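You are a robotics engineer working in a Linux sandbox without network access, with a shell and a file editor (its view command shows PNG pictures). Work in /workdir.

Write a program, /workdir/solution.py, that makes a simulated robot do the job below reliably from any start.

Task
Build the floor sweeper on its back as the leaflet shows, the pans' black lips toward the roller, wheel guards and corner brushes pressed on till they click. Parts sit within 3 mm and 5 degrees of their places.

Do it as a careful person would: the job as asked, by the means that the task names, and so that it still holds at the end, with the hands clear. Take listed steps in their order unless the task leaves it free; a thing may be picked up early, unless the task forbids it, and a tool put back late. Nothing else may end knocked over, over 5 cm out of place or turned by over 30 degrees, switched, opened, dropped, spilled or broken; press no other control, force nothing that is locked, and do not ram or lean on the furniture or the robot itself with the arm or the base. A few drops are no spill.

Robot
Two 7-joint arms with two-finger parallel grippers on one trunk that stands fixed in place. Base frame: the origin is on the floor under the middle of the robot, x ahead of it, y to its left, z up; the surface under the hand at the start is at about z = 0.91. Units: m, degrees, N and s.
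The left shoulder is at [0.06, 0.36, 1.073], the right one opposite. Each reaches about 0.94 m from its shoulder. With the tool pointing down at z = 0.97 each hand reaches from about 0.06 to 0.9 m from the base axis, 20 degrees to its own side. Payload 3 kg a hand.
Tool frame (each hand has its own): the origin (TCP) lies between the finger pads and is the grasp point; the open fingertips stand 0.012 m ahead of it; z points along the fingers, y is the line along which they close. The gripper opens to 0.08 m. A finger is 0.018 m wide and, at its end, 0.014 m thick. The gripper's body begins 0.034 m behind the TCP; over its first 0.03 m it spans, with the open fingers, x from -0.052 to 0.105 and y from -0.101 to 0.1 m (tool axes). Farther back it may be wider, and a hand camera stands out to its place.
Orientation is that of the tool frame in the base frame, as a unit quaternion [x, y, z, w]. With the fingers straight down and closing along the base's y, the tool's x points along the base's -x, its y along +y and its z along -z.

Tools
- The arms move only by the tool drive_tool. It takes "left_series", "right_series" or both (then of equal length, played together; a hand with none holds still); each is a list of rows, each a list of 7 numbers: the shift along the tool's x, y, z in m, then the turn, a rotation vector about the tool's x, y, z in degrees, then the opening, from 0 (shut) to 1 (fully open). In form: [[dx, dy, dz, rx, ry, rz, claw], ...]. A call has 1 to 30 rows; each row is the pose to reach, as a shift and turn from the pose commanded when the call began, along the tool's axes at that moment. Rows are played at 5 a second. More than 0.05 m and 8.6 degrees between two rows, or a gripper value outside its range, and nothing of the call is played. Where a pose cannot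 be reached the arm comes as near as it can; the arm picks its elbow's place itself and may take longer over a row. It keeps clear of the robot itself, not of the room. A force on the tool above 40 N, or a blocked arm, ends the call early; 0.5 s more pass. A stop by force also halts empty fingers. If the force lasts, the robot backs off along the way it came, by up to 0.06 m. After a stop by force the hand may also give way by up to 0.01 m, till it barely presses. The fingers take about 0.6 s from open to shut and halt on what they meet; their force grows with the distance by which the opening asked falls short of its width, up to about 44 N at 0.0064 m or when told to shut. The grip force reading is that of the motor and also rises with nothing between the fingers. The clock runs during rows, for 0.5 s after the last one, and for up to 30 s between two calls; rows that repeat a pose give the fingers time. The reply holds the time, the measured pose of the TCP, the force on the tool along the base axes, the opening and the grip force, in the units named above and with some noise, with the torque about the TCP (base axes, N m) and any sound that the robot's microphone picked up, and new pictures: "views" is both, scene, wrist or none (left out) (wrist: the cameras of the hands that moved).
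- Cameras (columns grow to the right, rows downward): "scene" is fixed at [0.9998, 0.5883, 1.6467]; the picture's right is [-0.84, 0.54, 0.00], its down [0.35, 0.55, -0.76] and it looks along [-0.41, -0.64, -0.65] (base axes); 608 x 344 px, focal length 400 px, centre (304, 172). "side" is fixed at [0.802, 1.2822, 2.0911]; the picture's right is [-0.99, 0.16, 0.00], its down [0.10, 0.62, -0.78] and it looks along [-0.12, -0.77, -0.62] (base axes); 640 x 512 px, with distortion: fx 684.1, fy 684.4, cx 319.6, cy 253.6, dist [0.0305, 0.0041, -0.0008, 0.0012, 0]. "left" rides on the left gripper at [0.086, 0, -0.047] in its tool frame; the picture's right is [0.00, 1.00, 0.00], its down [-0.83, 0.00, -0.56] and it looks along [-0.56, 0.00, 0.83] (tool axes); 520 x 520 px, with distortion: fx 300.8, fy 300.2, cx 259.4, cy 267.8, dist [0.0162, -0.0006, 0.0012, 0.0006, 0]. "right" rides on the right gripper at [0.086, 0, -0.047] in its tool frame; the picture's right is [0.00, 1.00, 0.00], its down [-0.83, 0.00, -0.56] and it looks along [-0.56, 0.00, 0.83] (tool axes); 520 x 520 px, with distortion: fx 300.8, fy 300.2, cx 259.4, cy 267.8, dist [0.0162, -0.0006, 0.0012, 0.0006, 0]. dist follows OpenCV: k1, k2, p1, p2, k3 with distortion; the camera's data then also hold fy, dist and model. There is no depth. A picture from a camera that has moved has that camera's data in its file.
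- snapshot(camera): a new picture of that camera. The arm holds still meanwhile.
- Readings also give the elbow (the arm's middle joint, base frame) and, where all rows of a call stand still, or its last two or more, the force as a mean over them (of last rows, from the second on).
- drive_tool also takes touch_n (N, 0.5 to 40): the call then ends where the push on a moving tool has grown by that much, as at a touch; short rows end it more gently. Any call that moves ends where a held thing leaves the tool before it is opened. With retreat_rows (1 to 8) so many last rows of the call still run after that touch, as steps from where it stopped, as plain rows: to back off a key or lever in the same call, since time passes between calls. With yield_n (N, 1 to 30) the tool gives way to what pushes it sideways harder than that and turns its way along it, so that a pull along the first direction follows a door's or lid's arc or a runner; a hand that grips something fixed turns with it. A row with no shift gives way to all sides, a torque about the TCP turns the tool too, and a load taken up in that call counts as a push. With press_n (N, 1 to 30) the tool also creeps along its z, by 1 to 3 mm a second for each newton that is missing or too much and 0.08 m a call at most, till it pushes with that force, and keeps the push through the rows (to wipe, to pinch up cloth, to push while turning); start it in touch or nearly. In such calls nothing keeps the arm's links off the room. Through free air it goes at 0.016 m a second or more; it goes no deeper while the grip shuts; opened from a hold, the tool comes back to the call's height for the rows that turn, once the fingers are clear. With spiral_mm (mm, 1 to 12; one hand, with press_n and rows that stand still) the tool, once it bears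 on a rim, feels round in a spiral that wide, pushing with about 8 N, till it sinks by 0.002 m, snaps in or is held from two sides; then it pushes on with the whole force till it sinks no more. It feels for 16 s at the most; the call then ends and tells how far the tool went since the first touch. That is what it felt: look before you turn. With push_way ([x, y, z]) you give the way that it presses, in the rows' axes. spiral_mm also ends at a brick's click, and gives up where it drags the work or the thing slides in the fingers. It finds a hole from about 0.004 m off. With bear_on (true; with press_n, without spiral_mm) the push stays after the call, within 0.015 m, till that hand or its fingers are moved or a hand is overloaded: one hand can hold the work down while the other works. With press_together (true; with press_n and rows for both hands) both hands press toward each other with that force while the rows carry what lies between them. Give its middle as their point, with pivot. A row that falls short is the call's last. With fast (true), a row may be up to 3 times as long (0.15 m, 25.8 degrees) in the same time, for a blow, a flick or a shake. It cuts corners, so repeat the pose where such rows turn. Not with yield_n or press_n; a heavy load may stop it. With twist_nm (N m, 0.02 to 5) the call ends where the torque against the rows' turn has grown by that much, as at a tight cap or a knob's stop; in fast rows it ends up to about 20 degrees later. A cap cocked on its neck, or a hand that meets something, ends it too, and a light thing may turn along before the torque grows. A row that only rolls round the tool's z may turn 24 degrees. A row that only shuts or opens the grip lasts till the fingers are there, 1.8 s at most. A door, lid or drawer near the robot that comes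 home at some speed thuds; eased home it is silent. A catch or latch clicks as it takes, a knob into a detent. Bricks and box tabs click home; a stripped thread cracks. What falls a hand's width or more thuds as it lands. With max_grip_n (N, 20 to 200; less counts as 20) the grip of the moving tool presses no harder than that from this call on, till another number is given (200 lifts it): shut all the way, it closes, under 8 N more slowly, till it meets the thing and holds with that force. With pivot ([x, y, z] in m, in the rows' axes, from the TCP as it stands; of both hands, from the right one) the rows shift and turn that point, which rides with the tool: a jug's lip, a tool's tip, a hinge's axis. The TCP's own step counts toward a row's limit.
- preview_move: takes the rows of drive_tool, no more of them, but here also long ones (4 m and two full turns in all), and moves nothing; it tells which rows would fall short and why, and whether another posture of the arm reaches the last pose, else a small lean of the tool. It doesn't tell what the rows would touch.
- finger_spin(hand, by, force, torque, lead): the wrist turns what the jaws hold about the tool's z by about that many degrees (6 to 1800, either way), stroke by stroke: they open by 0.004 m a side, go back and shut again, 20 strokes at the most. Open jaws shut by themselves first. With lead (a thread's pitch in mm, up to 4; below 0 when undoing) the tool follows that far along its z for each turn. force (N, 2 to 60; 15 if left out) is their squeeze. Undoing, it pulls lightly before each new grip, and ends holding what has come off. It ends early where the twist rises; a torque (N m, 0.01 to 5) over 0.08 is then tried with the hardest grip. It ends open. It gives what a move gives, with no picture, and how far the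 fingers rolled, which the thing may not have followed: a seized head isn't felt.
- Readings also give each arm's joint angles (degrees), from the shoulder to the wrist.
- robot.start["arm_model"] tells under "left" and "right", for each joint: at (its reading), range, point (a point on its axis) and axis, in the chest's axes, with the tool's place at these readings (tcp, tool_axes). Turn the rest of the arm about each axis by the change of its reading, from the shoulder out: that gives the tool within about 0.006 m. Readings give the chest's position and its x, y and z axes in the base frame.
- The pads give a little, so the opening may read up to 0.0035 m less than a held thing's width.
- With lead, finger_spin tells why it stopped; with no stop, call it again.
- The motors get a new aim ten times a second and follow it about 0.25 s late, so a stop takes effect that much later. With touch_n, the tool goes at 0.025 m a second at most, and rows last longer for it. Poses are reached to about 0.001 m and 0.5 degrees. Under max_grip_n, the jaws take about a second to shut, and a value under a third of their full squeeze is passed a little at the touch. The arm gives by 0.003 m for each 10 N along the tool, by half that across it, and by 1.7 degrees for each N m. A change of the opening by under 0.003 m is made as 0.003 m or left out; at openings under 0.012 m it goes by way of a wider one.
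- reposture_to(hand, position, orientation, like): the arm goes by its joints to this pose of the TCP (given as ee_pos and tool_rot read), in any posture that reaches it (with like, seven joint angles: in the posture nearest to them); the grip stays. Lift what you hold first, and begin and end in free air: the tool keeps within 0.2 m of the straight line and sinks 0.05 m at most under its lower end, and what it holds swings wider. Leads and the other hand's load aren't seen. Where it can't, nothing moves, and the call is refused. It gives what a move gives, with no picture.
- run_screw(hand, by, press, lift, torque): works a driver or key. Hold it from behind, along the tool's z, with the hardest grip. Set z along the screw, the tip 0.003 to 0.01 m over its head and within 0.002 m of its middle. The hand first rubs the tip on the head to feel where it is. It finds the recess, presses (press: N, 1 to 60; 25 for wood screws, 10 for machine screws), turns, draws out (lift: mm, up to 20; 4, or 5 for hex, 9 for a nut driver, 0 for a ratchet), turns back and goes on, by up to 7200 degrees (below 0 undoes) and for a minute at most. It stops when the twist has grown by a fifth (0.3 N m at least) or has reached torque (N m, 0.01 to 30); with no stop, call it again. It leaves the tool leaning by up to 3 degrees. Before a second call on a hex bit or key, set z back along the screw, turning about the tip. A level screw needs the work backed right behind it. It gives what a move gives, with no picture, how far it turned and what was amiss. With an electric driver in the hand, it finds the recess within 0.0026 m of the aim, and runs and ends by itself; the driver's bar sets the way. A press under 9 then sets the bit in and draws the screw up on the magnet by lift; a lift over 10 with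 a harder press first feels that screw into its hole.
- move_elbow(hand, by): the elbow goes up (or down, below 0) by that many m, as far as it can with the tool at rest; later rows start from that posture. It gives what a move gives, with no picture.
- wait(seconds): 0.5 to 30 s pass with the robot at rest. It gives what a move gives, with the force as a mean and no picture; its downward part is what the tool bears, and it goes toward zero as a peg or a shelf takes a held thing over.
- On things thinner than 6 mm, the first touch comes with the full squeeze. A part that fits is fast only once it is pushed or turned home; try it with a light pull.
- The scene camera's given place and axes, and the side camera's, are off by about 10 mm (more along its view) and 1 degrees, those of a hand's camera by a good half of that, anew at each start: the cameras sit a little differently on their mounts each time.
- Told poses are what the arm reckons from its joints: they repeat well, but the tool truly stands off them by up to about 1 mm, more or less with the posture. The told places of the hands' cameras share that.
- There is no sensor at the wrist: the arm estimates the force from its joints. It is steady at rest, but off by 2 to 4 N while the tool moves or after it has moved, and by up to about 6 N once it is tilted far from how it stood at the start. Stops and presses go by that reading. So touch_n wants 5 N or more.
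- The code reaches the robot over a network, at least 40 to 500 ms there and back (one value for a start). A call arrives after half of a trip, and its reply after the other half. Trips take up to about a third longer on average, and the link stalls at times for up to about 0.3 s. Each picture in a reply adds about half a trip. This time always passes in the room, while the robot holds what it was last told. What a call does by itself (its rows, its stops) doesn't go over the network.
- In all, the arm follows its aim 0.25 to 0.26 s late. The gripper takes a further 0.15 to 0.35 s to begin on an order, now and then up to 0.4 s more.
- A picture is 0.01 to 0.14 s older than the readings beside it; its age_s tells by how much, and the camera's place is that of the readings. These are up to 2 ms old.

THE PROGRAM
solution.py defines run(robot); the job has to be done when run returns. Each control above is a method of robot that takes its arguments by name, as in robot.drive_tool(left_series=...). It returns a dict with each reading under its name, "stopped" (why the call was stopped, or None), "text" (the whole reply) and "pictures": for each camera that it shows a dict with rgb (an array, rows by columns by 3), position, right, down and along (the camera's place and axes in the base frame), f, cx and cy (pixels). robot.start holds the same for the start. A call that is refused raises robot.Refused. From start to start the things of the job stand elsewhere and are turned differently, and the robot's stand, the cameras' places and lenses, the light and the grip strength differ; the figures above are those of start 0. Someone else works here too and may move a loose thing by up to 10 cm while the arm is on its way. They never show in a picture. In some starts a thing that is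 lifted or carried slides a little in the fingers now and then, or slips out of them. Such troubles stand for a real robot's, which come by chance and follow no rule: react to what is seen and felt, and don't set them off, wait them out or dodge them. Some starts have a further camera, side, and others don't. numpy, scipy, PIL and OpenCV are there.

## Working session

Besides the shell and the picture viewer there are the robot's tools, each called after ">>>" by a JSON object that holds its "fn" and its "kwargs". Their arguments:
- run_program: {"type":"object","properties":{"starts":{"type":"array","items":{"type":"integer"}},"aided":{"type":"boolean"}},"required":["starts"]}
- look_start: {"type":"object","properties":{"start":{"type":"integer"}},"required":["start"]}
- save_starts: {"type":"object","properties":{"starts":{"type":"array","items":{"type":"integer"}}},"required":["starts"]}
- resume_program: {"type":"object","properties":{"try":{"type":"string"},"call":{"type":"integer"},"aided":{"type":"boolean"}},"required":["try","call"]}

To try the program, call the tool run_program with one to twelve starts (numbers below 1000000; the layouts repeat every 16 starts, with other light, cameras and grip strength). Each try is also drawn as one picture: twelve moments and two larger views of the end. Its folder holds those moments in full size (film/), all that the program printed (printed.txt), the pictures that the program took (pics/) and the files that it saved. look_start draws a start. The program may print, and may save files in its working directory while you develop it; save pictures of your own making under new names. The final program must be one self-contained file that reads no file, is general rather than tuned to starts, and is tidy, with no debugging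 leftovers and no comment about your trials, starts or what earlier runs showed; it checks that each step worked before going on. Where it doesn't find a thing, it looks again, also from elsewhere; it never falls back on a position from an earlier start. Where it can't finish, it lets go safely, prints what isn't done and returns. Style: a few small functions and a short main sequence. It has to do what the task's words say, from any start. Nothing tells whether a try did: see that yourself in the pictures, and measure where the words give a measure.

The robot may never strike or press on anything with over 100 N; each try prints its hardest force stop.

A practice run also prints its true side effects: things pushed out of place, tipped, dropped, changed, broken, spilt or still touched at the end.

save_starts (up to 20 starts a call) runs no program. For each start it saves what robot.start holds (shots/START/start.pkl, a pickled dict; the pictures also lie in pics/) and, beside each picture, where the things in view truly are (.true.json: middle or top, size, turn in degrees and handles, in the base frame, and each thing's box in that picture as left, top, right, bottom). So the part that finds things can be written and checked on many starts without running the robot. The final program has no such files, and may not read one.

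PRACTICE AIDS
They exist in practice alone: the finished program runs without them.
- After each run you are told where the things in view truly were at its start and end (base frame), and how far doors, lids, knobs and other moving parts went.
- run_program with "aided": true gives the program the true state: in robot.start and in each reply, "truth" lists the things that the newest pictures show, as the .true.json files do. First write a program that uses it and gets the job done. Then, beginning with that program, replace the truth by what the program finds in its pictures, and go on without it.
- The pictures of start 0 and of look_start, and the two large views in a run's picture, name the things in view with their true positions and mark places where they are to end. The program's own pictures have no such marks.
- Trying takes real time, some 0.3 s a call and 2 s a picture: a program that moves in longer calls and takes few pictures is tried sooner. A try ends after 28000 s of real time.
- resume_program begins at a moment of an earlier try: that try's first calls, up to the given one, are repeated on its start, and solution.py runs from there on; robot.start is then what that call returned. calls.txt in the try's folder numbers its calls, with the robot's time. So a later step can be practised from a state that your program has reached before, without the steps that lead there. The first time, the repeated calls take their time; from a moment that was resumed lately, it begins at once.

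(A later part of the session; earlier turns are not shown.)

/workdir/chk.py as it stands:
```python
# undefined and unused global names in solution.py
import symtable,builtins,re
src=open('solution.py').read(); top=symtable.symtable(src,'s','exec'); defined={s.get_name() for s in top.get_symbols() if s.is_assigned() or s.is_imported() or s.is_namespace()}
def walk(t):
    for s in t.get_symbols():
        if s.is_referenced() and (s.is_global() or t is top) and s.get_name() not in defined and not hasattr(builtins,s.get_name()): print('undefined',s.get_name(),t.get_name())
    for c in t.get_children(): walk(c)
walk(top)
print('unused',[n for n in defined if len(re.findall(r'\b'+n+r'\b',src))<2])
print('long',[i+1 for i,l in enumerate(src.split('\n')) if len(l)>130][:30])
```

>>> {"fn": "run_program", "kwargs": {"starts": [85,81,82,90,80,83,87,91,92,53], "aided": true}}

```text
start 85: the program ran to its end; ended at 815 s after 347 calls; force stops 0; side effects: none; picture: runs/022_start85/film.png
truly, at the start (base frame, m): red sweeper housing middle [0.581, -0.003, 0.934], turned -140.0 degrees; yellow comb middle [0.906, 0.005, 0.914], turned -126.0 degrees; brush roller middle [0.857, 0.072, 0.94], turned -135.0 degrees; grey dust pan middle [0.689, 0.237, 0.934], turned -134.0 degrees; grey dust pan middle [0.805, 0.136, 0.934], turned -131.0 degrees; sweeper wheel middle [0.271, -0.205, 0.942], turned -132.0 degrees; sweeper wheel middle [0.328, -0.256, 0.942], turned -132.0 degrees; sweeper wheel middle [0.385, -0.306, 0.942], turned -132.0 degrees; sweeper wheel middle [0.441, -0.357, 0.942], turned -132.0 degrees; black wheel guard middle [0.429, -0.112, 0.917], turned -129.0 degrees; black wheel guard middle [0.354, -0.157, 0.917],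 turned -140.0 degrees; corner brush middle [0.526, -0.206, 0.922], turned 43.0 degrees; corner brush middle [0.468, -0.255, 0.922], turned 38.0 degrees; corner brush middle [0.674, -0.163, 0.922], turned 112.0 degrees; corner brush middle [0.565, -0.256, 0.922], turned 53.0 degrees; wheel rack middle [0.357, -0.282, 0.928], turned -132.0 degrees
truly, at the end (base frame, m): red sweeper housing middle [0.58, -0.004, 0.934], turned -140.0 degrees; yellow comb middle [0.58, -0.003, 0.918], turned -141.0 degrees; brush roller middle [0.58, -0.003, 0.945], turned -140.0 degrees; grey dust pan middle [0.543, 0.041, 0.938], turned 40.0 degrees; grey dust pan middle [0.617, -0.048, 0.938], turned -140.0 degrees; sweeper wheel middle [0.535, -0.116, 0.942], turned -141.0 degrees; sweeper wheel middle [0.697, 0.019, 0.942], turned -140.0 degrees; sweeper wheel middle [0.461, -0.026, 0.942], turned -141.0 degrees; sweeper wheel middle [0.624, 0.108, 0.942], turned -141.0 degrees; black wheel guard middle [0.661, 0.064, 0.957], turned -141.0 degrees; black wheel guard middle [0.498, -0.071, 0.957], turned -140.0 degrees; corner brush middle [0.572, -0.159, 0.954], turned 57.0 degrees; corner brush middle [0.734, -0.025, 0.954], turned 88.0 degrees; corner brush middle [0.425, 0.018, 0.954], turned -105.0 degrees; corner brush middle [0.587, 0.152, 0.954], turned 57.0 degrees
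truly, parts that move: top sink unit drawer slides from 0 (shut) to 475 (open) mm: 0 at the start, 0 to 0 on the way, 0 at the end
looking again: the hand did not get down to the comb: stopped in row 11 (right hand): the force on the tool changed by as much as was asked; the commanded pose now lies on the row's line, as far along as the tool got
the sweeper is built

start 81: the program ran to its end; ended at 1086 s after 419 calls; force stops 0; side effects: none; picture: runs/022_start81/film.png
truly, at the start (base frame, m): red sweeper housing middle [0.637, 0.072, 0.934], turned -133.0 degrees; yellow comb middle [0.86, 0.204, 0.914], turned -121.0 degrees; brush roller middle [0.954, 0.109, 0.94], turned -113.0 degrees; grey dust pan middle [0.755, 0.331, 0.934], turned -135.0 degrees; grey dust pan middle [0.808, 0.27, 0.934], turned 41.0 degrees; sweeper wheel middle [0.343, -0.122, 0.942], turned -134.0 degrees; sweeper wheel middle [0.398, -0.174, 0.942], turned -134.0 degrees; sweeper wheel middle [0.453, -0.227, 0.942], turned -134.0 degrees; sweeper wheel middle [0.508, -0.279, 0.942], turned -134.0 degrees; black wheel guard middle [0.508, -0.044, 0.917], turned -133.0 degrees; black wheel guard middle [0.445, -0.086, 0.917], turned -132.0 degrees; corner brush middle [0.635, -0.189, 0.922], turned -176.0 degrees; corner brush middle [0.582, -0.157, 0.922], turned 50.0 degrees; corner brush middle [0.749, -0.057, 0.922], turned -71.0 degrees; corner brush middle [0.543, -0.212, 0.922], turned 22.0 degrees; wheel rack middle [0.426, -0.201, 0.928], turned -134.0 degrees
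truly, at the end (base frame, m): red sweeper housing middle [0.639, 0.067, 0.934], turned -133.0 degrees; yellow comb middle [0.638, 0.066, 0.918], turned -133.0 degrees; brush roller middle [0.64, 0.067, 0.945], turned -133.0 degrees; grey dust pan middle [0.681, 0.027, 0.938], turned -133.0 degrees; grey dust pan middle [0.595, 0.107, 0.938], turned 47.0 degrees; sweeper wheel middle [0.608, -0.051, 0.942], turned -133.0 degrees; sweeper wheel middle [0.524, 0.029, 0.942], turned -133.0 degrees; sweeper wheel middle [0.753, 0.103, 0.942], turned -133.0 degrees; sweeper wheel middle [0.669, 0.183, 0.942], turned -133.0 degrees; black wheel guard middle [0.711, 0.143, 0.957], turned -133.0 degrees; black wheel guard middle [0.566, -0.01, 0.957], turned -133.0 degrees; corner brush middle [0.795, 0.064, 0.954], turned -178.0 degrees; corner brush middle [0.65, -0.089, 0.954], turned 112.0 degrees; corner brush middle [0.483, 0.069, 0.954], turned 71.0 degrees; corner brush middle [0.627, 0.222, 0.954], turned 88.0 degrees
truly, parts that move: top sink unit drawer slides from 0 (shut) to 475 (open) mm: 0 at the start, 0 to 0 on the way, 0 at the end
looking again: the left arm was stopped on its way: the held thing left the tool
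looking again: the right arm was stopped on its way: the held thing left the tool
looking again: the brush had to be laid down anew
the sweeper is built

start 82: the program ran to its end; ended at 1378 s after 465 calls; force stops 0; side effects: none; picture: runs/022_start82/film.png
truly, at the start (base frame, m): red sweeper housing middle [0.662, 0.002, 0.934], turned -134.0 degrees; yellow comb middle [0.766, -0.135, 0.914], turned -141.0 degrees; brush roller middle [0.909, 0.099, 0.94], turned -115.0 degrees; grey dust pan middle [0.756, 0.235, 0.934], turned -129.0 degrees; grey dust pan middle [0.827, 0.172, 0.934], turned -135.0 degrees; sweeper wheel middle [0.352, -0.198, 0.942], turned -135.0 degrees; sweeper wheel middle [0.406, -0.251, 0.942], turned -135.0 degrees; sweeper wheel middle [0.46, -0.305, 0.942], turned -135.0 degrees; sweeper wheel middle [0.514, -0.359, 0.942], turned -135.0 degrees; black wheel guard middle [0.52, -0.121, 0.917], turned -125.0 degrees; black wheel guard middle [0.437, -0.167, 0.917], turned -142.0 degrees; corner brush middle [0.613, -0.265, 0.922], turned 114.0 degrees; corner brush middle [0.657, -0.429, 0.922], turned 7.0 degrees; corner brush middle [0.677, -0.227, 0.922], turned 136.0 degrees; corner brush middle [0.554, -0.294, 0.922], turned 160.0 degrees; sweeper leaflet middle [0.866, -0.253, 1.043], turned -134.0 degrees
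truly, at the end (base frame, m): red sweeper housing middle [0.666, -0.002, 0.934], turned -136.0 degrees; yellow comb middle [0.666, -0.001, 0.918], turned -136.0 degrees; brush roller middle [0.666, -0.001, 0.945], turned -136.0 degrees; grey dust pan middle [0.707, -0.043, 0.938], turned -136.0 degrees; grey dust pan middle [0.626, 0.04, 0.938], turned 44.0 degrees; sweeper wheel middle [0.631, -0.117, 0.942], turned -136.0 degrees; sweeper wheel middle [0.55, -0.034, 0.942], turned -136.0 degrees; sweeper wheel middle [0.701, 0.114, 0.942], turned -134.0 degrees; sweeper wheel middle [0.783, 0.031, 0.942], turned -135.0 degrees; black wheel guard middle [0.742, 0.072, 0.957], turned -135.0 degrees; black wheel guard middle [0.591, -0.076, 0.957], turned -135.0 degrees; corner brush middle [0.661, 0.154, 0.954], turned -73.0 degrees; corner brush middle [0.671, -0.157, 0.954], turned 122.0 degrees; corner brush middle [0.822, -0.011, 0.954], turned -42.0 degrees; corner brush middle [0.511, 0.007, 0.954], turned -138.0 degrees
truly, parts that move: top sink unit drawer slides from 0 (shut) to 475 (open) mm: 0 at the start, 0 to 0 on the way, 0 at the end
looking again: the right arm was stopped on its way: the held thing left the tool
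looking again: the brush had to be laid down anew
looking again: the brush had to be laid down anew
looking again: the right arm was stopped on its way: the held thing left the tool
the sweeper is built

start 90: the program ran to its end; ended at 777 s after 320 calls; force stops 0; side effects: none; picture: runs/022_start90/film.png
truly, at the start (base frame, m): red sweeper housing middle [0.643, 0.002, 0.934], turned -136.0 degrees; yellow comb middle [0.878, 0.122, 0.914], turned -135.0 degrees; brush roller middle [0.937, 0.06, 0.94], turned -118.0 degrees; grey dust pan middle [0.777, 0.241, 0.934], turned -141.0 degrees; grey dust pan middle [0.856, 0.183, 0.934], turned -136.0 degrees; sweeper wheel middle [0.343, -0.184, 0.942], turned -132.0 degrees; sweeper wheel middle [0.399, -0.235, 0.942], turned -132.0 degrees; sweeper wheel middle [0.456, -0.286, 0.942], turned -132.0 degrees; sweeper wheel middle [0.513, -0.336, 0.942], turned -132.0 degrees; black wheel guard middle [0.515, -0.128, 0.917], turned -136.0 degrees; black wheel guard middle [0.465, -0.176, 0.917], turned -137.0 degrees; corner brush middle [0.744, -0.161, 0.922], turned -33.0 degrees; corner brush middle [0.562, -0.281, 0.922], turned 9.0 degrees; corner brush middle [0.615, -0.319, 0.922], turned -42.0 degrees; corner brush middle [0.566, -0.415, 0.922], turned -38.0 degrees; sweeper leaflet middle [0.821, -0.311, 1.043], turned -134.0 degrees
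truly, at the end (base frame, m): red sweeper housing middle [0.643, 0.002, 0.934], turned -136.0 degrees; yellow comb middle [0.643, 0.003, 0.918], turned -137.0 degrees; brush roller middle [0.643, 0.003, 0.945], turned -136.0 degrees; grey dust pan middle [0.603, 0.045, 0.938], turned 44.0 degrees; grey dust pan middle [0.683, -0.039, 0.938], turned -136.0 degrees; sweeper wheel middle [0.607, -0.112, 0.942], turned -136.0 degrees; sweeper wheel middle [0.679, 0.117, 0.942], turned -136.0 degrees; sweeper wheel middle [0.759, 0.033, 0.942], turned -136.0 degrees; sweeper wheel middle [0.527, -0.028, 0.942], turned -136.0 degrees; black wheel guard middle [0.566, -0.07, 0.957], turned -135.0 degrees; black wheel guard middle [0.719, 0.075, 0.957], turned -137.0 degrees; corner brush middle [0.798, -0.008, 0.954], turned -12.0 degrees; corner brush middle [0.487, 0.013, 0.954], turned 76.0 degrees; corner brush middle [0.646, -0.153, 0.954], turned 92.0 degrees; corner brush middle [0.639, 0.158, 0.954], turned 86.0 degrees
truly, parts that move: top sink unit drawer slides from 0 (shut) to 475 (open) mm: 0 at the start, 0 to 0 on the way, 0 at the end
the sweeper is built

start 80: the program ran to its end; ended at 910 s after 355 calls; force stops 0; side effects: none; picture: runs/022_start80/film.png
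truly, at the start (base frame, m): red sweeper housing middle [0.655, -0.087, 0.934], turned -135.0 degrees; yellow comb middle [0.878, 0.051, 0.914], turned -135.0 degrees; brush roller middle [0.926, 0.001, 0.94], turned -125.0 degrees; grey dust pan middle [0.748, 0.162, 0.934], turned -132.0 degrees; grey dust pan middle [0.851, 0.102, 0.934], turned -134.0 degrees; sweeper wheel middle [0.317, -0.248, 0.942], turned -135.0 degrees; sweeper wheel middle [0.37, -0.302, 0.942], turned -135.0 degrees; sweeper wheel middle [0.424, -0.356, 0.942], turned -135.0 degrees; sweeper wheel middle [0.477, -0.41, 0.942], turned -135.0 degrees; black wheel guard middle [0.49, -0.173, 0.917], turned -136.0 degrees; black wheel guard middle [0.434, -0.24, 0.917], turned -139.0 degrees; corner brush middle [0.827, -0.151, 0.922], turned 18.0 degrees; corner brush middle [0.694, -0.296, 0.922], turned 76.0 degrees; corner brush middle [0.594, -0.341, 0.922], turned 177.0 degrees; corner brush middle [0.591, -0.504, 0.922], turned 22.0 degrees; wheel rack middle [0.397, -0.329, 0.928], turned -135.0 degrees
truly, at the end (base frame, m): red sweeper housing middle [0.659, -0.085, 0.934], turned -134.0 degrees; yellow comb middle [0.659, -0.085, 0.918], turned -134.0 degrees; brush roller middle [0.659, -0.085, 0.945], turned -134.0 degrees; grey dust pan middle [0.7, -0.125, 0.938], turned -134.0 degrees; grey dust pan middle [0.618, -0.044, 0.938], turned 46.0 degrees; sweeper wheel middle [0.691, 0.03, 0.942], turned -134.0 degrees; sweeper wheel middle [0.544, -0.12, 0.942], turned -134.0 degrees; sweeper wheel middle [0.774, -0.05, 0.942], turned -134.0 degrees; sweeper wheel middle [0.627, -0.2, 0.942], turned 46.0 degrees; black wheel guard middle [0.732, -0.01, 0.957], turned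 -135.0 degrees; black wheel guard middle [0.585, -0.16, 0.957], turned -135.0 degrees; corner brush middle [0.814, -0.09, 0.954], turned 48.0 degrees; corner brush middle [0.503, -0.079, 0.954], turned -149.0 degrees; corner brush middle [0.65, 0.071, 0.954], turned -137.0 degrees; corner brush middle [0.667, -0.24, 0.954], turned -179.0 degrees; wheel rack middle [0.397, -0.328, 0.928], turned -135.0 degrees
truly, parts that move: top sink unit drawer slides from 0 (shut) to 475 (open) mm: 0 at the start, 0 to 0 on the way, 0 at the end
looking again: the right arm was stopped on its way: the held thing left the tool
the sweeper is built

start 83: the program ran to its end; ended at 984 s after 392 calls; force stops 0; side effects: none; picture: runs/022_start83/film.png
truly, at the start (base frame, m): red sweeper housing middle [0.634, 0.001, 0.934], turned -137.0 degrees; yellow comb middle [0.877, 0.141, 0.914], turned -137.0 degrees; brush roller middle [0.922, 0.023, 0.94], turned -139.0 degrees; grey dust pan middle [0.761, 0.238, 0.934], turned -127.0 degrees; grey dust pan middle [0.808, 0.16, 0.934], turned -136.0 degrees; sweeper wheel middle [0.34, -0.175, 0.942], turned -136.0 degrees; sweeper wheel middle [0.393, -0.23, 0.942], turned -136.0 degrees; sweeper wheel middle [0.446, -0.285, 0.942], turned -136.0 degrees; sweeper wheel middle [0.498, -0.34, 0.942], turned -136.0 degrees; black wheel guard middle [0.495, -0.102, 0.917], turned -134.0 degrees; black wheel guard middle [0.446, -0.161, 0.917], turned -129.0 degrees; corner brush middle [0.548, -0.257, 0.922], turned 162.0 degrees; corner brush middle [0.808, -0.108, 0.922], turned -144.0 degrees; corner brush middle [0.645, -0.239, 0.922], turned -27.0 degrees; corner brush middle [0.572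, -0.432, 0.922], turned -59.0 degrees; sweeper leaflet middle [0.84, -0.291, 1.043], turned -134.0 degrees
truly, at the end (base frame, m): red sweeper housing middle [0.636, -0.001, 0.934], turned -137.0 degrees; yellow comb middle [0.637, -0.001, 0.918], turned -137.0 degrees; brush roller middle [0.637, -0.001, 0.945], turned -137.0 degrees; grey dust pan middle [0.676, -0.044, 0.938], turned -137.0 degrees; grey dust pan middle [0.597, 0.042, 0.938], turned 43.0 degrees; sweeper wheel middle [0.675, 0.112, 0.942], turned -137.0 degrees; sweeper wheel middle [0.598, -0.116, 0.942], turned -137.0 degrees; sweeper wheel middle [0.754, 0.027, 0.942], turned -137.0 degrees; sweeper wheel middle [0.519, -0.03, 0.942], turned -136.0 degrees; black wheel guard middle [0.714, 0.07, 0.957], turned -138.0 degrees; black wheel guard middle [0.558, -0.073, 0.957], turned -137.0 degrees; corner brush middle [0.791, -0.015, 0.954], turned -113.0 degrees; corner brush middle [0.637, -0.157, 0.954], turned -93.0 degrees; corner brush middle [0.481, 0.012, 0.954], turned 14.0 degrees; corner brush middle [0.635, 0.154, 0.954], turned 62.0 degrees
truly, parts that move: top sink unit drawer slides from 0 (shut) to 475 (open) mm: 0 at the start, 0 to 0 on the way, 0 at the end
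looking again: lifting the guard was stopped: stopped in row 8 (left hand): the held thing left the tool; the commanded pose is now the measured one
looking again: the right arm was stopped on its way: the held thing left the tool
looking again: the right arm was stopped on its way: the held thing left the tool
the sweeper is built

start 87: the program ran to its end; ended at 827 s after 319 calls; force stops 0; side effects: none; picture: runs/022_start87/film.png
truly, at the start (base frame, m): red sweeper housing middle [0.615, 0.108, 0.934], turned -133.0 degrees; yellow comb middle [0.862, 0.23, 0.914], turned -131.0 degrees; brush roller middle [0.91, 0.162, 0.94], turned -124.0 degrees; grey dust pan middle [0.72, 0.341, 0.934], turned -133.0 degrees; grey dust pan middle [0.8, 0.282, 0.934], turned -128.0 degrees; sweeper wheel middle [0.314, -0.064, 0.942], turned -135.0 degrees; sweeper wheel middle [0.367, -0.118, 0.942], turned -135.0 degrees; sweeper wheel middle [0.42, -0.172, 0.942], turned -135.0 degrees; sweeper wheel middle [0.474, -0.226, 0.942], turned -135.0 degrees; black wheel guard middle [0.457, -0.006, 0.917], turned -135.0 degrees; black wheel guard middle [0.434, -0.084, 0.917], turned -135.0 degrees; corner brush middle [0.732, -0.03, 0.922], turned -69.0 degrees; corner brush middle [0.574, -0.204, 0.922], turned -147.0 degrees; corner brush middle [0.644, -0.123, 0.922], turned 67.0 degrees; corner brush middle [0.516, -0.315, 0.922], turned -25.0 degrees; wheel rack middle [0.394, -0.146, 0.928], turned -135.0 degrees
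truly, at the end (base frame, m): red sweeper housing middle [0.62, 0.107, 0.934], turned -133.0 degrees; yellow comb middle [0.62, 0.108, 0.918], turned -133.0 degrees; brush roller middle [0.62, 0.107, 0.945], turned -133.0 degrees; grey dust pan middle [0.578, 0.147, 0.938], turned 47.0 degrees; grey dust pan middle [0.664, 0.067, 0.938], turned -133.0 degrees; sweeper wheel middle [0.651, 0.224, 0.942], turned -133.0 degrees; sweeper wheel middle [0.735, 0.144, 0.942], turned -133.0 degrees; sweeper wheel middle [0.507, 0.07, 0.942], turned -133.0 degrees; sweeper wheel middle [0.591, -0.01, 0.942], turned -133.0 degrees; black wheel guard middle [0.548, 0.03, 0.957], turned -133.0 degrees; black wheel guard middle [0.692, 0.184, 0.957], turned -133.0 degrees; corner brush middle [0.608, 0.262, 0.954], turned -82.0 degrees; corner brush middle [0.776, 0.104, 0.954], turned -161.0 degrees; corner brush middle [0.464, 0.109, 0.954], turned 95.0 degrees; corner brush middle [0.632, -0.049, 0.954], turned 31.0 degrees
truly, parts that move: top sink unit drawer slides from 0 (shut) to 475 (open) mm: 0 at the start, 0 to 0 on the way, 0 at the end
the sweeper is built

start 91: the program ran to its end; ended at 1209 s after 443 calls; force stops 0; side effects: none; picture: runs/022_start91/film.png
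truly, at the start (base frame, m): red sweeper housing middle [0.613, 0.096, 0.934], turned -131.0 degrees; yellow comb middle [0.831, 0.238, 0.914], turned -126.0 degrees; brush roller middle [0.874, 0.182, 0.94], turned -137.0 degrees; grey dust pan middle [0.75, 0.353, 0.934], turned -135.0 degrees; grey dust pan middle [0.782, 0.281, 0.934], turned -135.0 degrees; sweeper wheel middle [0.3, -0.062, 0.942], turned -134.0 degrees; sweeper wheel middle [0.355, -0.115, 0.942], turned -134.0 degrees; sweeper wheel middle [0.409, -0.168, 0.942], turned -134.0 degrees; sweeper wheel middle [0.464, -0.221, 0.942], turned -134.0 degrees; black wheel guard middle [0.49, -0.038, 0.917], turned -134.0 degrees; black wheel guard middle [0.421, -0.071, 0.917], turned -133.0 degrees; corner brush middle [0.76, -0.007, 0.922], turned 1.0 degrees; corner brush middle [0.518, -0.166, 0.922], turned 52.0 degrees; corner brush middle [0.716, -0.058, 0.922], turned 26.0 degrees; corner brush middle [0.577, -0.196, 0.922], turned 138.0 degrees; wheel rack middle [0.383, -0.142, 0.928], turned -134.0 degrees
truly, at the end (base frame, m): red sweeper housing middle [0.617, 0.095, 0.934], turned -132.0 degrees; yellow comb middle [0.617, 0.095, 0.918], turned -132.0 degrees; brush roller middle [0.617, 0.095, 0.945], turned -132.0 degrees; grey dust pan middle [0.66, 0.056, 0.938], turned -132.0 degrees; grey dust pan middle [0.573, 0.133, 0.938], turned 48.0 degrees; sweeper wheel middle [0.59, -0.024, 0.942], turned -132.0 degrees; sweeper wheel middle [0.73, 0.135, 0.942], turned -132.0 degrees; sweeper wheel middle [0.643, 0.211, 0.942], turned -131.0 degrees; sweeper wheel middle [0.503, 0.055, 0.942], turned -131.0 degrees; black wheel guard middle [0.546, 0.016, 0.957], turned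 -132.0 degrees; black wheel guard middle [0.687, 0.174, 0.957], turned -132.0 degrees; corner brush middle [0.633, -0.06, 0.954], turned 135.0 degrees; corner brush middle [0.461, 0.093, 0.954], turned 129.0 degrees; corner brush middle [0.6, 0.25, 0.954], turned -112.0 degrees; corner brush middle [0.772, 0.097, 0.954], turned 125.0 degrees
truly, parts that move: top sink unit drawer slides from 0 (shut) to 475 (open) mm: 0 at the start, 0 to 0 on the way, 0 at the end
looking again: lifting the pan was stopped: stopped in row 9 (left hand): the held thing left the tool; the commanded pose is now the measured one
looking again: the right arm was stopped on its way: the held thing left the tool
looking again: the left arm was stopped on its way: the held thing left the tool
looking again: the brush had to be laid down anew
looking again: the brush had to be laid down anew
the sweeper is built

start 92: the program ran to its end; ended at 767 s after 320 calls; force stops 0; side effects: none; picture: runs/022_start92/film.png
truly, at the start (base frame, m): red sweeper housing middle [0.462, 0.454, 0.934], turned -91.0 degrees; yellow comb middle [0.508, 0.726, 0.914], turned -87.0 degrees; brush roller middle [0.651, 0.683, 0.94], turned -93.0 degrees; grey dust pan middle [0.343, 0.695, 0.934], turned -84.0 degrees; grey dust pan middle [0.449, 0.705, 0.934], turned 92.0 degrees; sweeper wheel middle [0.379, 0.095, 0.942], turned -87.0 degrees; sweeper wheel middle [0.455, 0.099, 0.942], turned -87.0 degrees; sweeper wheel middle [0.531, 0.103, 0.942], turned -87.0 degrees; sweeper wheel middle [0.606, 0.108, 0.942], turned -87.0 degrees; black wheel guard middle [0.448, 0.283, 0.917], turned -87.0 degrees; black wheel guard middle [0.426, 0.199, 0.917], turned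 -84.0 degrees; corner brush middle [0.647, 0.357, 0.922], turned 90.0 degrees; corner brush middle [0.642, 0.21, 0.922], turned 132.0 degrees; corner brush middle [0.599, 0.271, 0.922], turned 3.0 degrees; corner brush middle [0.653, 0.469, 0.922], turned 113.0 degrees; wheel rack middle [0.493, 0.101, 0.928], turned -87.0 degrees
truly, at the end (base frame, m): red sweeper housing middle [0.466, 0.453, 0.934], turned -91.0 degrees; yellow comb middle [0.466, 0.452, 0.918], turned -90.0 degrees; brush roller middle [0.467, 0.453, 0.945], turned -91.0 degrees; grey dust pan middle [0.525, 0.452, 0.938], turned -91.0 degrees; grey dust pan middle [0.409, 0.454, 0.938], turned 89.0 degrees; sweeper wheel middle [0.408, 0.347, 0.942], turned -91.0 degrees; sweeper wheel middle [0.526, 0.557, 0.942], turned -90.0 degrees; sweeper wheel middle [0.524, 0.347, 0.942], turned -90.0 degrees; sweeper wheel middle [0.41, 0.558, 0.942], turned -90.0 degrees; black wheel guard middle [0.467, 0.558, 0.957], turned -90.0 degrees; black wheel guard middle [0.466, 0.347, 0.957], turned -89.0 degrees; corner brush middle [0.352, 0.559, 0.954], turned 111.0 degrees; corner brush middle [0.581, 0.347, 0.954], turned 131.0 degrees; corner brush middle [0.351, 0.349, 0.954], turned -4.0 degrees; corner brush middle [0.582, 0.557, 0.954], turned 138.0 degrees
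truly, parts that move: top sink unit drawer slides from 0 (shut) to 475 (open) mm: 0 at the start, 0 to 0 on the way, 0 at the end
looking again: the left arm was stopped on its way: the held thing left the tool
the sweeper is built

start 53: the program ran to its end; ended at 1073 s after 435 calls; force stops 0; side effects: none; picture: runs/022_start53/film.png
truly, at the start (base frame, m): red sweeper housing middle [0.581, -0.003, 0.934], turned -140.0 degrees; yellow comb middle [0.906, 0.005, 0.914], turned -126.0 degrees; brush roller middle [0.857, 0.072, 0.94], turned -135.0 degrees; grey dust pan middle [0.689, 0.237, 0.934], turned -134.0 degrees; grey dust pan middle [0.805, 0.136, 0.934], turned -131.0 degrees; sweeper wheel middle [0.271, -0.205, 0.942], turned -132.0 degrees; sweeper wheel middle [0.328, -0.256, 0.942], turned -132.0 degrees; sweeper wheel middle [0.385, -0.306, 0.942], turned -132.0 degrees; sweeper wheel middle [0.441, -0.357, 0.942], turned -132.0 degrees; black wheel guard middle [0.429, -0.112, 0.917], turned -129.0 degrees; black wheel guard middle [0.354, -0.157, 0.917], turned -140.0 degrees; corner brush middle [0.526, -0.206, 0.922], turned 43.0 degrees; corner brush middle [0.468, -0.255, 0.922], turned 38.0 degrees; corner brush middle [0.674, -0.163, 0.922], turned 112.0 degrees; corner brush middle [0.565, -0.256, 0.922], turned 53.0 degrees; wheel rack middle [0.357, -0.282, 0.928], turned -132.0 degrees
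truly, at the end (base frame, m): red sweeper housing middle [0.586, 0.001, 0.934], turned -140.0 degrees; yellow comb middle [0.586, 0.001, 0.918], turned -141.0 degrees; brush roller middle [0.586, 0.001, 0.945], turned -140.0 degrees; grey dust pan middle [0.549, 0.046, 0.938], turned 40.0 degrees; grey dust pan middle [0.624, -0.044, 0.938], turned -140.0 degrees; sweeper wheel middle [0.468, -0.022, 0.942], turned -140.0 degrees; sweeper wheel middle [0.705, 0.023, 0.942], turned -140.0 degrees; sweeper wheel middle [0.631, 0.113, 0.942], turned -141.0 degrees; sweeper wheel middle [0.542, -0.111, 0.942], turned -140.0 degrees; black wheel guard middle [0.667, 0.068, 0.957], turned -141.0 degrees; black wheel guard middle [0.505, -0.066, 0.957], turned -141.0 degrees; corner brush middle [0.578, -0.155, 0.954], turned 109.0 degrees; corner brush middle [0.74, -0.021, 0.954], turned 68.0 degrees; corner brush middle [0.594, 0.156, 0.954], turned 156.0 degrees; corner brush middle [0.432, 0.023, 0.954], turned -157.0 degrees
truly, parts that move: top sink unit drawer slides from 0 (shut) to 475 (open) mm: 0 at the start, 0 to 0 on the way, 0 at the end
looking again: the left arm was stopped on its way: the held thing left the tool
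looking again: the left arm was stopped on its way: the held thing left the tool
looking again: the brush had to be laid down anew
looking again: the right arm was stopped on its way: the held thing left the tool
the sweeper is built
```

```bash
cd /workdir && export OMP_NUM_THREADS=1 && rm -rf /tmp/src_022 && cp -r src /tmp/src_022 && python3 lg.py 022_start85/ 0 50 | grep -v review | cut -c1-220; python3 lg.py 022_start53/ 0 22 | cut -c1-220; for s in 81 82 90; do python3 lg.py 022_start$s/ 0 40 | grep -A6 "plan roller" | grep "plan\|locate\|gripped" | cut -c1-200; echo; done; grep -c unwound runs/022*/log.txt
```

```text
== 022_start85
cal left [-5.1 -3.3 -0.5 | 0.18 -0.03 0.19] [580.5 -3.0 910.0 | 0 0 -139.92] [0.27 0.2  0.11 0.16 0.16 0.22 0.12] [0.91, 0.88, 0.92, 0.93, 0.9, 0.92, 0.92]
cal right [-2.7 0.4 7.3 | 0.20 0.16 -0.23] [581.0 -1.8 910.0 | 0 0 -139.99] [0.15 0.13 0.07 0.19 0.18 0.19] [0.92, 0.89, 0.92, 0.92, 0.94, 0.95]
plan comb right 17.8596 11.5 [0 1.1 0.1 | 0 -18.82 179.01] [-80.0 0 19.4 | 0 170.00 0] [105.5 30.0 40.0 | 0 0 180.00] Nudge(skew=0, rake=0)
  k26 locate .98 [-2.1 -1.3 -0.1 | 0.05 -0.04 -0.40] T[ 2 0 -1]
reached [0.2 0.4 0.9 | 0.09 -0.05 -0.32] True
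gripped comb 0.0111 30.1 [-0.5 -0.5 0.3 | 0.07 0.10 0.08]
  k27 hold .89/.89/.89 [-0.1 2.0 0.3 | 0 -0.02 0.44] T[-2 0 0]
  k30 hold .83/.89/.83 [0 2.0 0 | -0.01 -0.01 0.56] T[-2 -1 1]
  k33 foll .74 [-1.3 0.3 -0.2 | 0.13 -0.07 -0.13] T[2 1 0]
down [0.5 -0.1 -2.7 | -0.11 0.04 -0.12] [-1.5, -0.1, 4.5] [-0.15, -0.29, 0.22]
plan comb right 1.9996 11.5 [0 0 0 | 0 0 0] [0 0 13.5 | 0 180.00 0] [0 0 4.0 | 0 0 180.00] Nudge(skew=0, rake=0)
  k34 locate .98 [0.3 2.2 0.2 | -0.03 -0.10 0.13] T[-1 -1 -1]
reached [-0.8 0 -6.8 | 0.05 0.10 0.02] True
TROUBLE the hand did not get down to the comb: stopped in row 11 (right hand): the force on the tool changed by as much as was asked; the commanded pose now lies on the row's line, as far along as the
  k35 find .90/.90 [1.4 -0.1 0.5 | -0.07 -0.05 0.12] T[ 1 1 -1]
fallen comb [37, 38, 39, 40] round (104, 28, 0) 0.98(104, 28, 45) r4 0.98(104, 28, 45) r4 0.98(104, 28, 45) r4 0.95(104, 28, 44) r0 T [((105, 28, 44), 0)]
plan comb left 3.1459 11.5 [0 0 0 | 0 0 180.00] [0 0 15.0 | 0 180.00 0] [0 0 4.0 | 0 0 0] Nudge(skew=0, rake=0)
  k46 locate .71 [-3.5 -1.0 0 | 0.01 0 0.18] T[3 0 0]
reached [0.8 -0.3 -0.3 | -0.06 0.02 -0.10] False
gripped comb 0.0107 30.3 [0.7 -0.1 -0.5 | -0.06 0.02 -0.10]
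  k47 hold .65/.17/.61 [-3.7 0.1 0 | -0.01 -0.02 -0.24] T[-1 0 1]
  k50 hold .66/.17/.59 [-3.7 0.2 0 | 0 -0.01 -0.20] T[-1 0 0]
  k53 foll .73 [0.4 0.4 -0.2 | -0.08 0.06 0.01] T[ 0 0 -1]
down [0 0.1 -0.5 | -0.10 0.08 -0.12] [-1.2, 2.0, 4.3] [-0.16, 0.0, -0.07]
  k54 foll .71 [-2.0 0.2 0 | -0.07 0 0] T[-1 0 -1]
  k55 judge .95/.96 [0.6 -0.2 0.3 | -0.07 0.07 -0.34] T[-1 0 -1]
seat comb 0.95 True
plan roller left 3.9992 41.5 [0 0 0 | 0 -17.25 179.17] [0 0 5.4 | -179.32 0 -15.69] [0 0 34.5 | 0 0 180.00] Nudge(skew=0, rake=0)
  k57 locate .69 [0.3 -0.2 0.1 | 0 0 -0.01] T[-1 2 -1]
  k58 locate .74 [0.2 0.6 0.1 | 0 0.02 -0.25] T[-1 1 -1]
reached [0.1 -0.1 -0.2 | -0.20 0.02 0.11] False
gripped roller 0.0407 29.5 [-0.2 -0.3 0.2 | -0.10 0.07 0.12]
  k59 foll .60 [1.0 -0.3 0.2 | 0.10 0.09 -0.15] T[-2 0 -1]
down [0.3 -0.4 1.2 | 0.25 0 0.20] [-1.7, 1.3, -0.4] [-0.18, -0.08, -0.06]
  k60 foll .77 [0.5 0.2 -0.1 | -0.04 -0.04 0.07] T[-1 0 -1]
  k61 judge .63/.58 [-1.0 0.6 0.6 | 0 -0.07 -0.23] T[0 0 0]
seat roller 0.63 True
plan pan left 0.7186 7.5 [0 0 0 | 0 0 0] [0 0 49.5 | 0 180.00 0] [0 58.5 4.0 | 0 0 0] Nudge(skew=0, rake=0)
  k63 locate .89 [0.8 0.4 0 | -0.03 0.36 0.05] T[-2 1 0]
reached [-0.8 0.5 0.6 | -0.23 0.10 0.13] False
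gripped pan 0.0074 29.6 [-0.8 0.5 0.5 | -0.23 0.10 0.13]
  k64 hold .74/.34/.77 [-2.0 -0.2 -0.3 | 0 -0.04 0.06] T[-1 0 0]
  k67 hold .73/.62/.71 [-2.9 -0.3 -0.3 | -0.01 0.13 -0.06] T[0 1 1]
  k70 foll .76 [-0.4 0.3 0.2 | 0.05 -0.14 0] T[ 0 0 -1]
== 022_start53
cal right [2.7 0.6 8.3 | -0.12 -0.03 0] [582.7 -3.3 910.0 | 0 0 -140.00] [0.34 0.29 0.11 0.24 0.17 0.23] [0.93, 0.89, 0.91, 0.92, 0.94, 0.95]
cal left [0.7 0.3 2.9 | 0.22 -0.30 -0.20] [581.3 -2.1 910.0 | 0 0 -139.90] [0.53 0.15 0.2  0.22 0.23 0.33 0.21] [0.92, 0.89, 0.93, 0.94, 0.93, 0.94, 0.93]
plan comb right 21.4131 11.5 [0 1.1 0.1 | 0 -18.82 179.01] [-80.0 0 19.4 | 0 170.00 0] [105.5 30.0 40.0 | 0 0 180.00] Nudge(skew=0, rake=0)
  k26 locate .98 [-0.4 0.5 -0.1 | 0.02 -0.08 -0.91] T[ 1 -2 0]
reached [0.5 -0.1 0 | 0.31 0.15 0.19] False
gripped comb 0.0106 43.1 [0.2 0 -1.0 | 0.26 0.25 0.19]
  k28 hold .77/.97/.97 [0 -0.1 1.9 | -0.01 0.02 0.08] T[ 0 1 -1]
  k31 hold .70/.97/.97 [0 -0.6 1.6 | 0 0.06 0.14] T[0 1 0]
  k33 foll .70 [-1.9 2.0 0 | 0.13 -0.05 -0.14] T[ 3 -1 0]
down [0.7 -0.2 -0.5 | 0.02 -0.64 0.06] [-1.1, 0.1, 4.1] [0.16, -0.01, 0.07]
plan comb right 1.9976 11.5 [0 0 0 | 0 0 0] [0 0 13.5 | 0 180.00 0] [0 0 4.0 | 0 0 180.00] Nudge(skew=0, rake=0)
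  k34 locate .98 [0.5 -0.9 0.2 | 0.04 -0.09 -0.16] T[-1 1 -1]
reached [0.6 0 0.4 | -0.20 0 -0.18] False
gripped comb 0.011 43.1 [0.7 0.1 0.3 | -0.20 0 0.29]
  k35 hold .90/.43/.87 [1.0 -0.4 0 | 0 0.01 0.05] T[0 1 0]
  k38 hold .92/.44/.83 [1.0 -0.4 0 | 0 0.01 0.04] T[-2 0 0]
  k41 foll .75 [1.1 -0.6 -0.3 | -0.03 0.04 0] T[ 2 -1 0]
down [0.4 0.3 0.6 | 0.10 -0.01 -0.08] [-0.8, -1.6, 1.5] [0.14, -0.01, 0.13]
  k42 foll .72 [0.2 -0.1 0.4 | 0 0.11 -0.02] T[ 0 -1 0]
  k44 judge .66/.90 [1.2 0.3 1.8 | -0.34 -0.18 -0.19] T[-1 -1 -2]
seat comb 0.9 True
plan roller left 4.7228 41.5 [0 0 0 | 0 -17.25 179.17] [0 0 5.4 | -179.32 0 -15.69] [0 0 34.5 | 0 0 180.00] Nudge(skew=0, rake=0)
plan roller left 14.8151 41.5 [1.5 11.6 0 | 37.78 -4.97 -14.44] [45.0 0 10.4 | 0 -165.00 0] [0 0 34.5 | 0 0 0] Nudge(skew=-15, rake=0)
  k37 locate .74 [0.9 0.6 -0.2 | 0 0.02 0.01] T[-2 -1 0]
  k38 locate .74 [-1.0 -0.8 0.3 | 0 -0.03 -0.31] T[-2 0 0]
plan roller left 12.6388 41.5 [0 0 0 | 0 -55.62 171.19] [-60.0 0 8.9 | 0 165.00 0] [0 0 34.5 | 0 0 0] Nudge(skew=0, rake=0)
  k39 locate .80 [-1.4 -2.8 -0.2 | -0.01 -0.23 -0.49] T[-1 -2 0]
  k40 locate .55 [2.0 -0.7 0.3 | 0 0.08 0.58] T[-3 -1 -1]
plan roller left 13.8446 41.5 [0 0 0 | 37.00 0 0] [60.0 0 9.2 | 0 -175.00 0] [0 0 34.5 | 0 0 0] Nudge(skew=0, rake=0)
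  k41 locate .76 [-1.9 0.4 -0.2 | 0 -0.16 -0.55] T[-1 -1 0]
  k42 locate .78 [-3.5 -0.5 0.2 | 0 -0.03 0.24] T[ 2 -1 -1]
plan roller left 14.5941 41.5 [0 0 0 | 0 -58.60 170.19] [-60.0 0 9.2 | 0 175.00 0] [0 0 34.5 | 0 0 0] Nudge(skew=0, rake=0)
  k43 locate .70 [6.0 -0.4 0.3 | 0 0.14 0.52] T[-4 0 -1]
  k44 locate .48 [-2.8 -0.1 0 | 0 -0.18 -0.49] T[-1 0 -1]
plan roller left 14.3233 41.5 [0 0 0 | 0 -54.13 171.67] [-60.0 0 8.9 | -178.46 0 -23.49] [0 0 34.5 | 0 0 180.00] Nudge(skew=0, rake=0)
  k45 locate .70 [0.3 0.5 -0.2 | 0 -0.17 -0.57] T[-1 -1 -1]
  k46 locate .86 [-1.6 -0.2 0.1 | 0 0.02 0.26] T[ 0 0 -1]
gripped roller 0.0405 32.8 [-0.1 -0.6 -0.3 | 0.24 0.03 -0.23]

plan roller left 18.3352 41.5 [2.0 15.5 0 | -3.40 -25.84 163.12] [-60.0 0 11.5 | -171.67 0 -54.13] [0 0 34.5 | 0 0 180.00] Nudge(skew=-15, rake=0)
  k35 locate .76 [-0.8 -0.3 -0.1 | 0 0 -0.11] T[0 0 0]
  k36 locate .87 [0.1 0.3 0.2 | 0 -0.03 0.42] T[ 0 -1 0]
plan roller left 18.9487 41.5 [0 0 0 | 0 -26.61 178.02] [-60.0 0 10.0 | -171.67 0 -54.13] [0 0 34.5 | 0 0 180.00] Nudge(skew=0, rake=0)
  k37 locate .79 [-1.0 -2.1 0 | 0 -0.11 2.13] T[1 0 0]
  k38 locate .80 [-0.4 0.6 0.2 | 0 -0.02 0.32] T[ 1 -1 0]
plan roller left 18.7461 41.5 [0 0 0 | 19.00 0 0] [60.0 0 11.2 | 175.73 0 -38.96] [0 0 34.5 | 0 0 0] Nudge(skew=0, rake=0)
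  k39 locate .74 [0.2 -0.5 0 | -0.01 -0.13 -0.68] T[ 1 -1 0]
  k40 locate .96 [1.1 0.4 0.4 | 0 0.02 0.45] T[ 0 -1 0]
gripped roller 0.0403 37.9 [0.4 0.4 0 | 0.08 -0.03 0.06]

plan roller left 14.5104 41.5 [0 0 0 | 0 -58.60 170.19] [-45.0 0 9.9 | -179.32 0 -15.69] [0 0 34.5 | 0 0 180.00] Nudge(skew=0, rake=0)
  k36 locate .76 [0.3 -0.1 -0.2 | 0 -0.03 -0.03] T[-1 0 0]
  k37 locate .92 [-0.4 0.2 0 | 0 -0.02 -0.29] T[0 0 0]
gripped roller 0.0403 33.0 [0.6 -0.1 -0.9 | 0.25 0.11 -0.05]

runs/022_start53/log.txt:0
runs/022_start80/log.txt:0
runs/022_start81/log.txt:0
runs/022_start82/log.txt:0
runs/022_start83/log.txt:0
runs/022_start85/log.txt:0
runs/022_start87/log.txt:0
runs/022_start90/log.txt:0
runs/022_start91/log.txt:0
runs/022_start92/log.txt:0
```

```bash
cd /workdir && cat build.sh && wc -l src/*.py && python3 chk.py; grep -n "note(" src/*.py
```

```text
#!/bin/bash
# build.sh [extra files]: joins the modules into solution.py
cd /workdir; cat src/[a-y]_*.py "$@" > solution.py; python3 -m py_compile solution.py; wc -l solution.py
  204 src/a_geom.py
  235 src/b_vision.py
  113 src/c_search.py
  162 src/d_arm.py
  196 src/e_plan.py
  283 src/f_bench.py
  138 src/g_fallen.py
  457 src/h_work.py
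 1788 total
undefined self top
undefined pose top
undefined c top
undefined d top
undefined upper top
unused ['time']
long [200, 331, 795, 1270, 1346, 1803, 1804, 1809, 1812, 1822, 1824, 1825, 1828, 1830, 1832, 1834, 1844, 1850, 1882]
src/d_arm.py:122:                note("short", from_steps(miss))
src/d_arm.py:161:        note("unwound", self.side, self.reply[self.side + "_joint angles"], inverse(self.aim) @ self.pose, self.reply["stopped"])
src/f_bench.py:79:            note("stuck", inverse(goal) @ arm.pose, arm.reply["text"])
src/f_bench.py:84:            note("stuck", inverse(goal) @ arm.pose, arm.reply["text"])
src/f_bench.py:153:    note("calibrated", arm, housing, errors, fits)
src/f_bench.py:219:    note("discover", bench, kind, found)
src/f_bench.py:231:            note("discover", bench, kind, [(seen.score, seen)])
src/f_bench.py:282:    note("views", bench, views)
src/g_fallen.py:62:    note("coarse", rolls, found)
src/g_fallen.py:79:    note("fallen", bench, views, part, centre, fits)
src/h_work.py:16:    note("fit", view, thing.kind, thing.pose, found, others)
src/h_work.py:84:        note("SLID", inverse(part.pose) @ found.pose)
src/h_work.py:102:    note("seat", part.kind, round(float(found.score), 2), there)
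src/h_work.py:155:    note("reached", inverse(taking(way)) @ arm.pose, bool(stopped))
src/h_work.py:176:    note("gripped", part.kind, arm.width, arm.reply[arm.side + "_grip_force"], inverse(goal) @ arm.pose)
src/h_work.py:197:    note("down", inverse(target) @ arm.pose @ arm.held, arm.reply[arm.side + "_contact_force"], arm.reply[arm.side + "_torque"])
src/h_work.py:210:        note("spiral", inverse(target) @ arm.pose @ arm.held, arm.width)
src/h_work.py:244:    note("release", inverse(bench.housing.pose) @ pose, inverse(bench.housing.pose) @ pose @ inverse(arm.held))
src/h_work.py:287:    note("top", arm.side, pose, inverse(pose) @ arm.pose)
src/h_work.py:291:            note("pressed", force, inverse(pose) @ arm.pose, arm.reply[arm.side + "_contact_force"])
src/h_work.py:322:            note("review", thing.kind, seen.score, inverse(thing.pose) @ seen.pose)
src/h_work.py:369:    note("views", bench, views)
src/h_work.py:414:    note("plan", kind, way.arm.side, way.cost, way.width, way.twin, way.grasp, way.target, way.nudge)
src/h_work.py:441:            note("TROUBLE", str(trouble), inverse(bench.housing.pose) @ bench.active.pose, bench.active.width)
```

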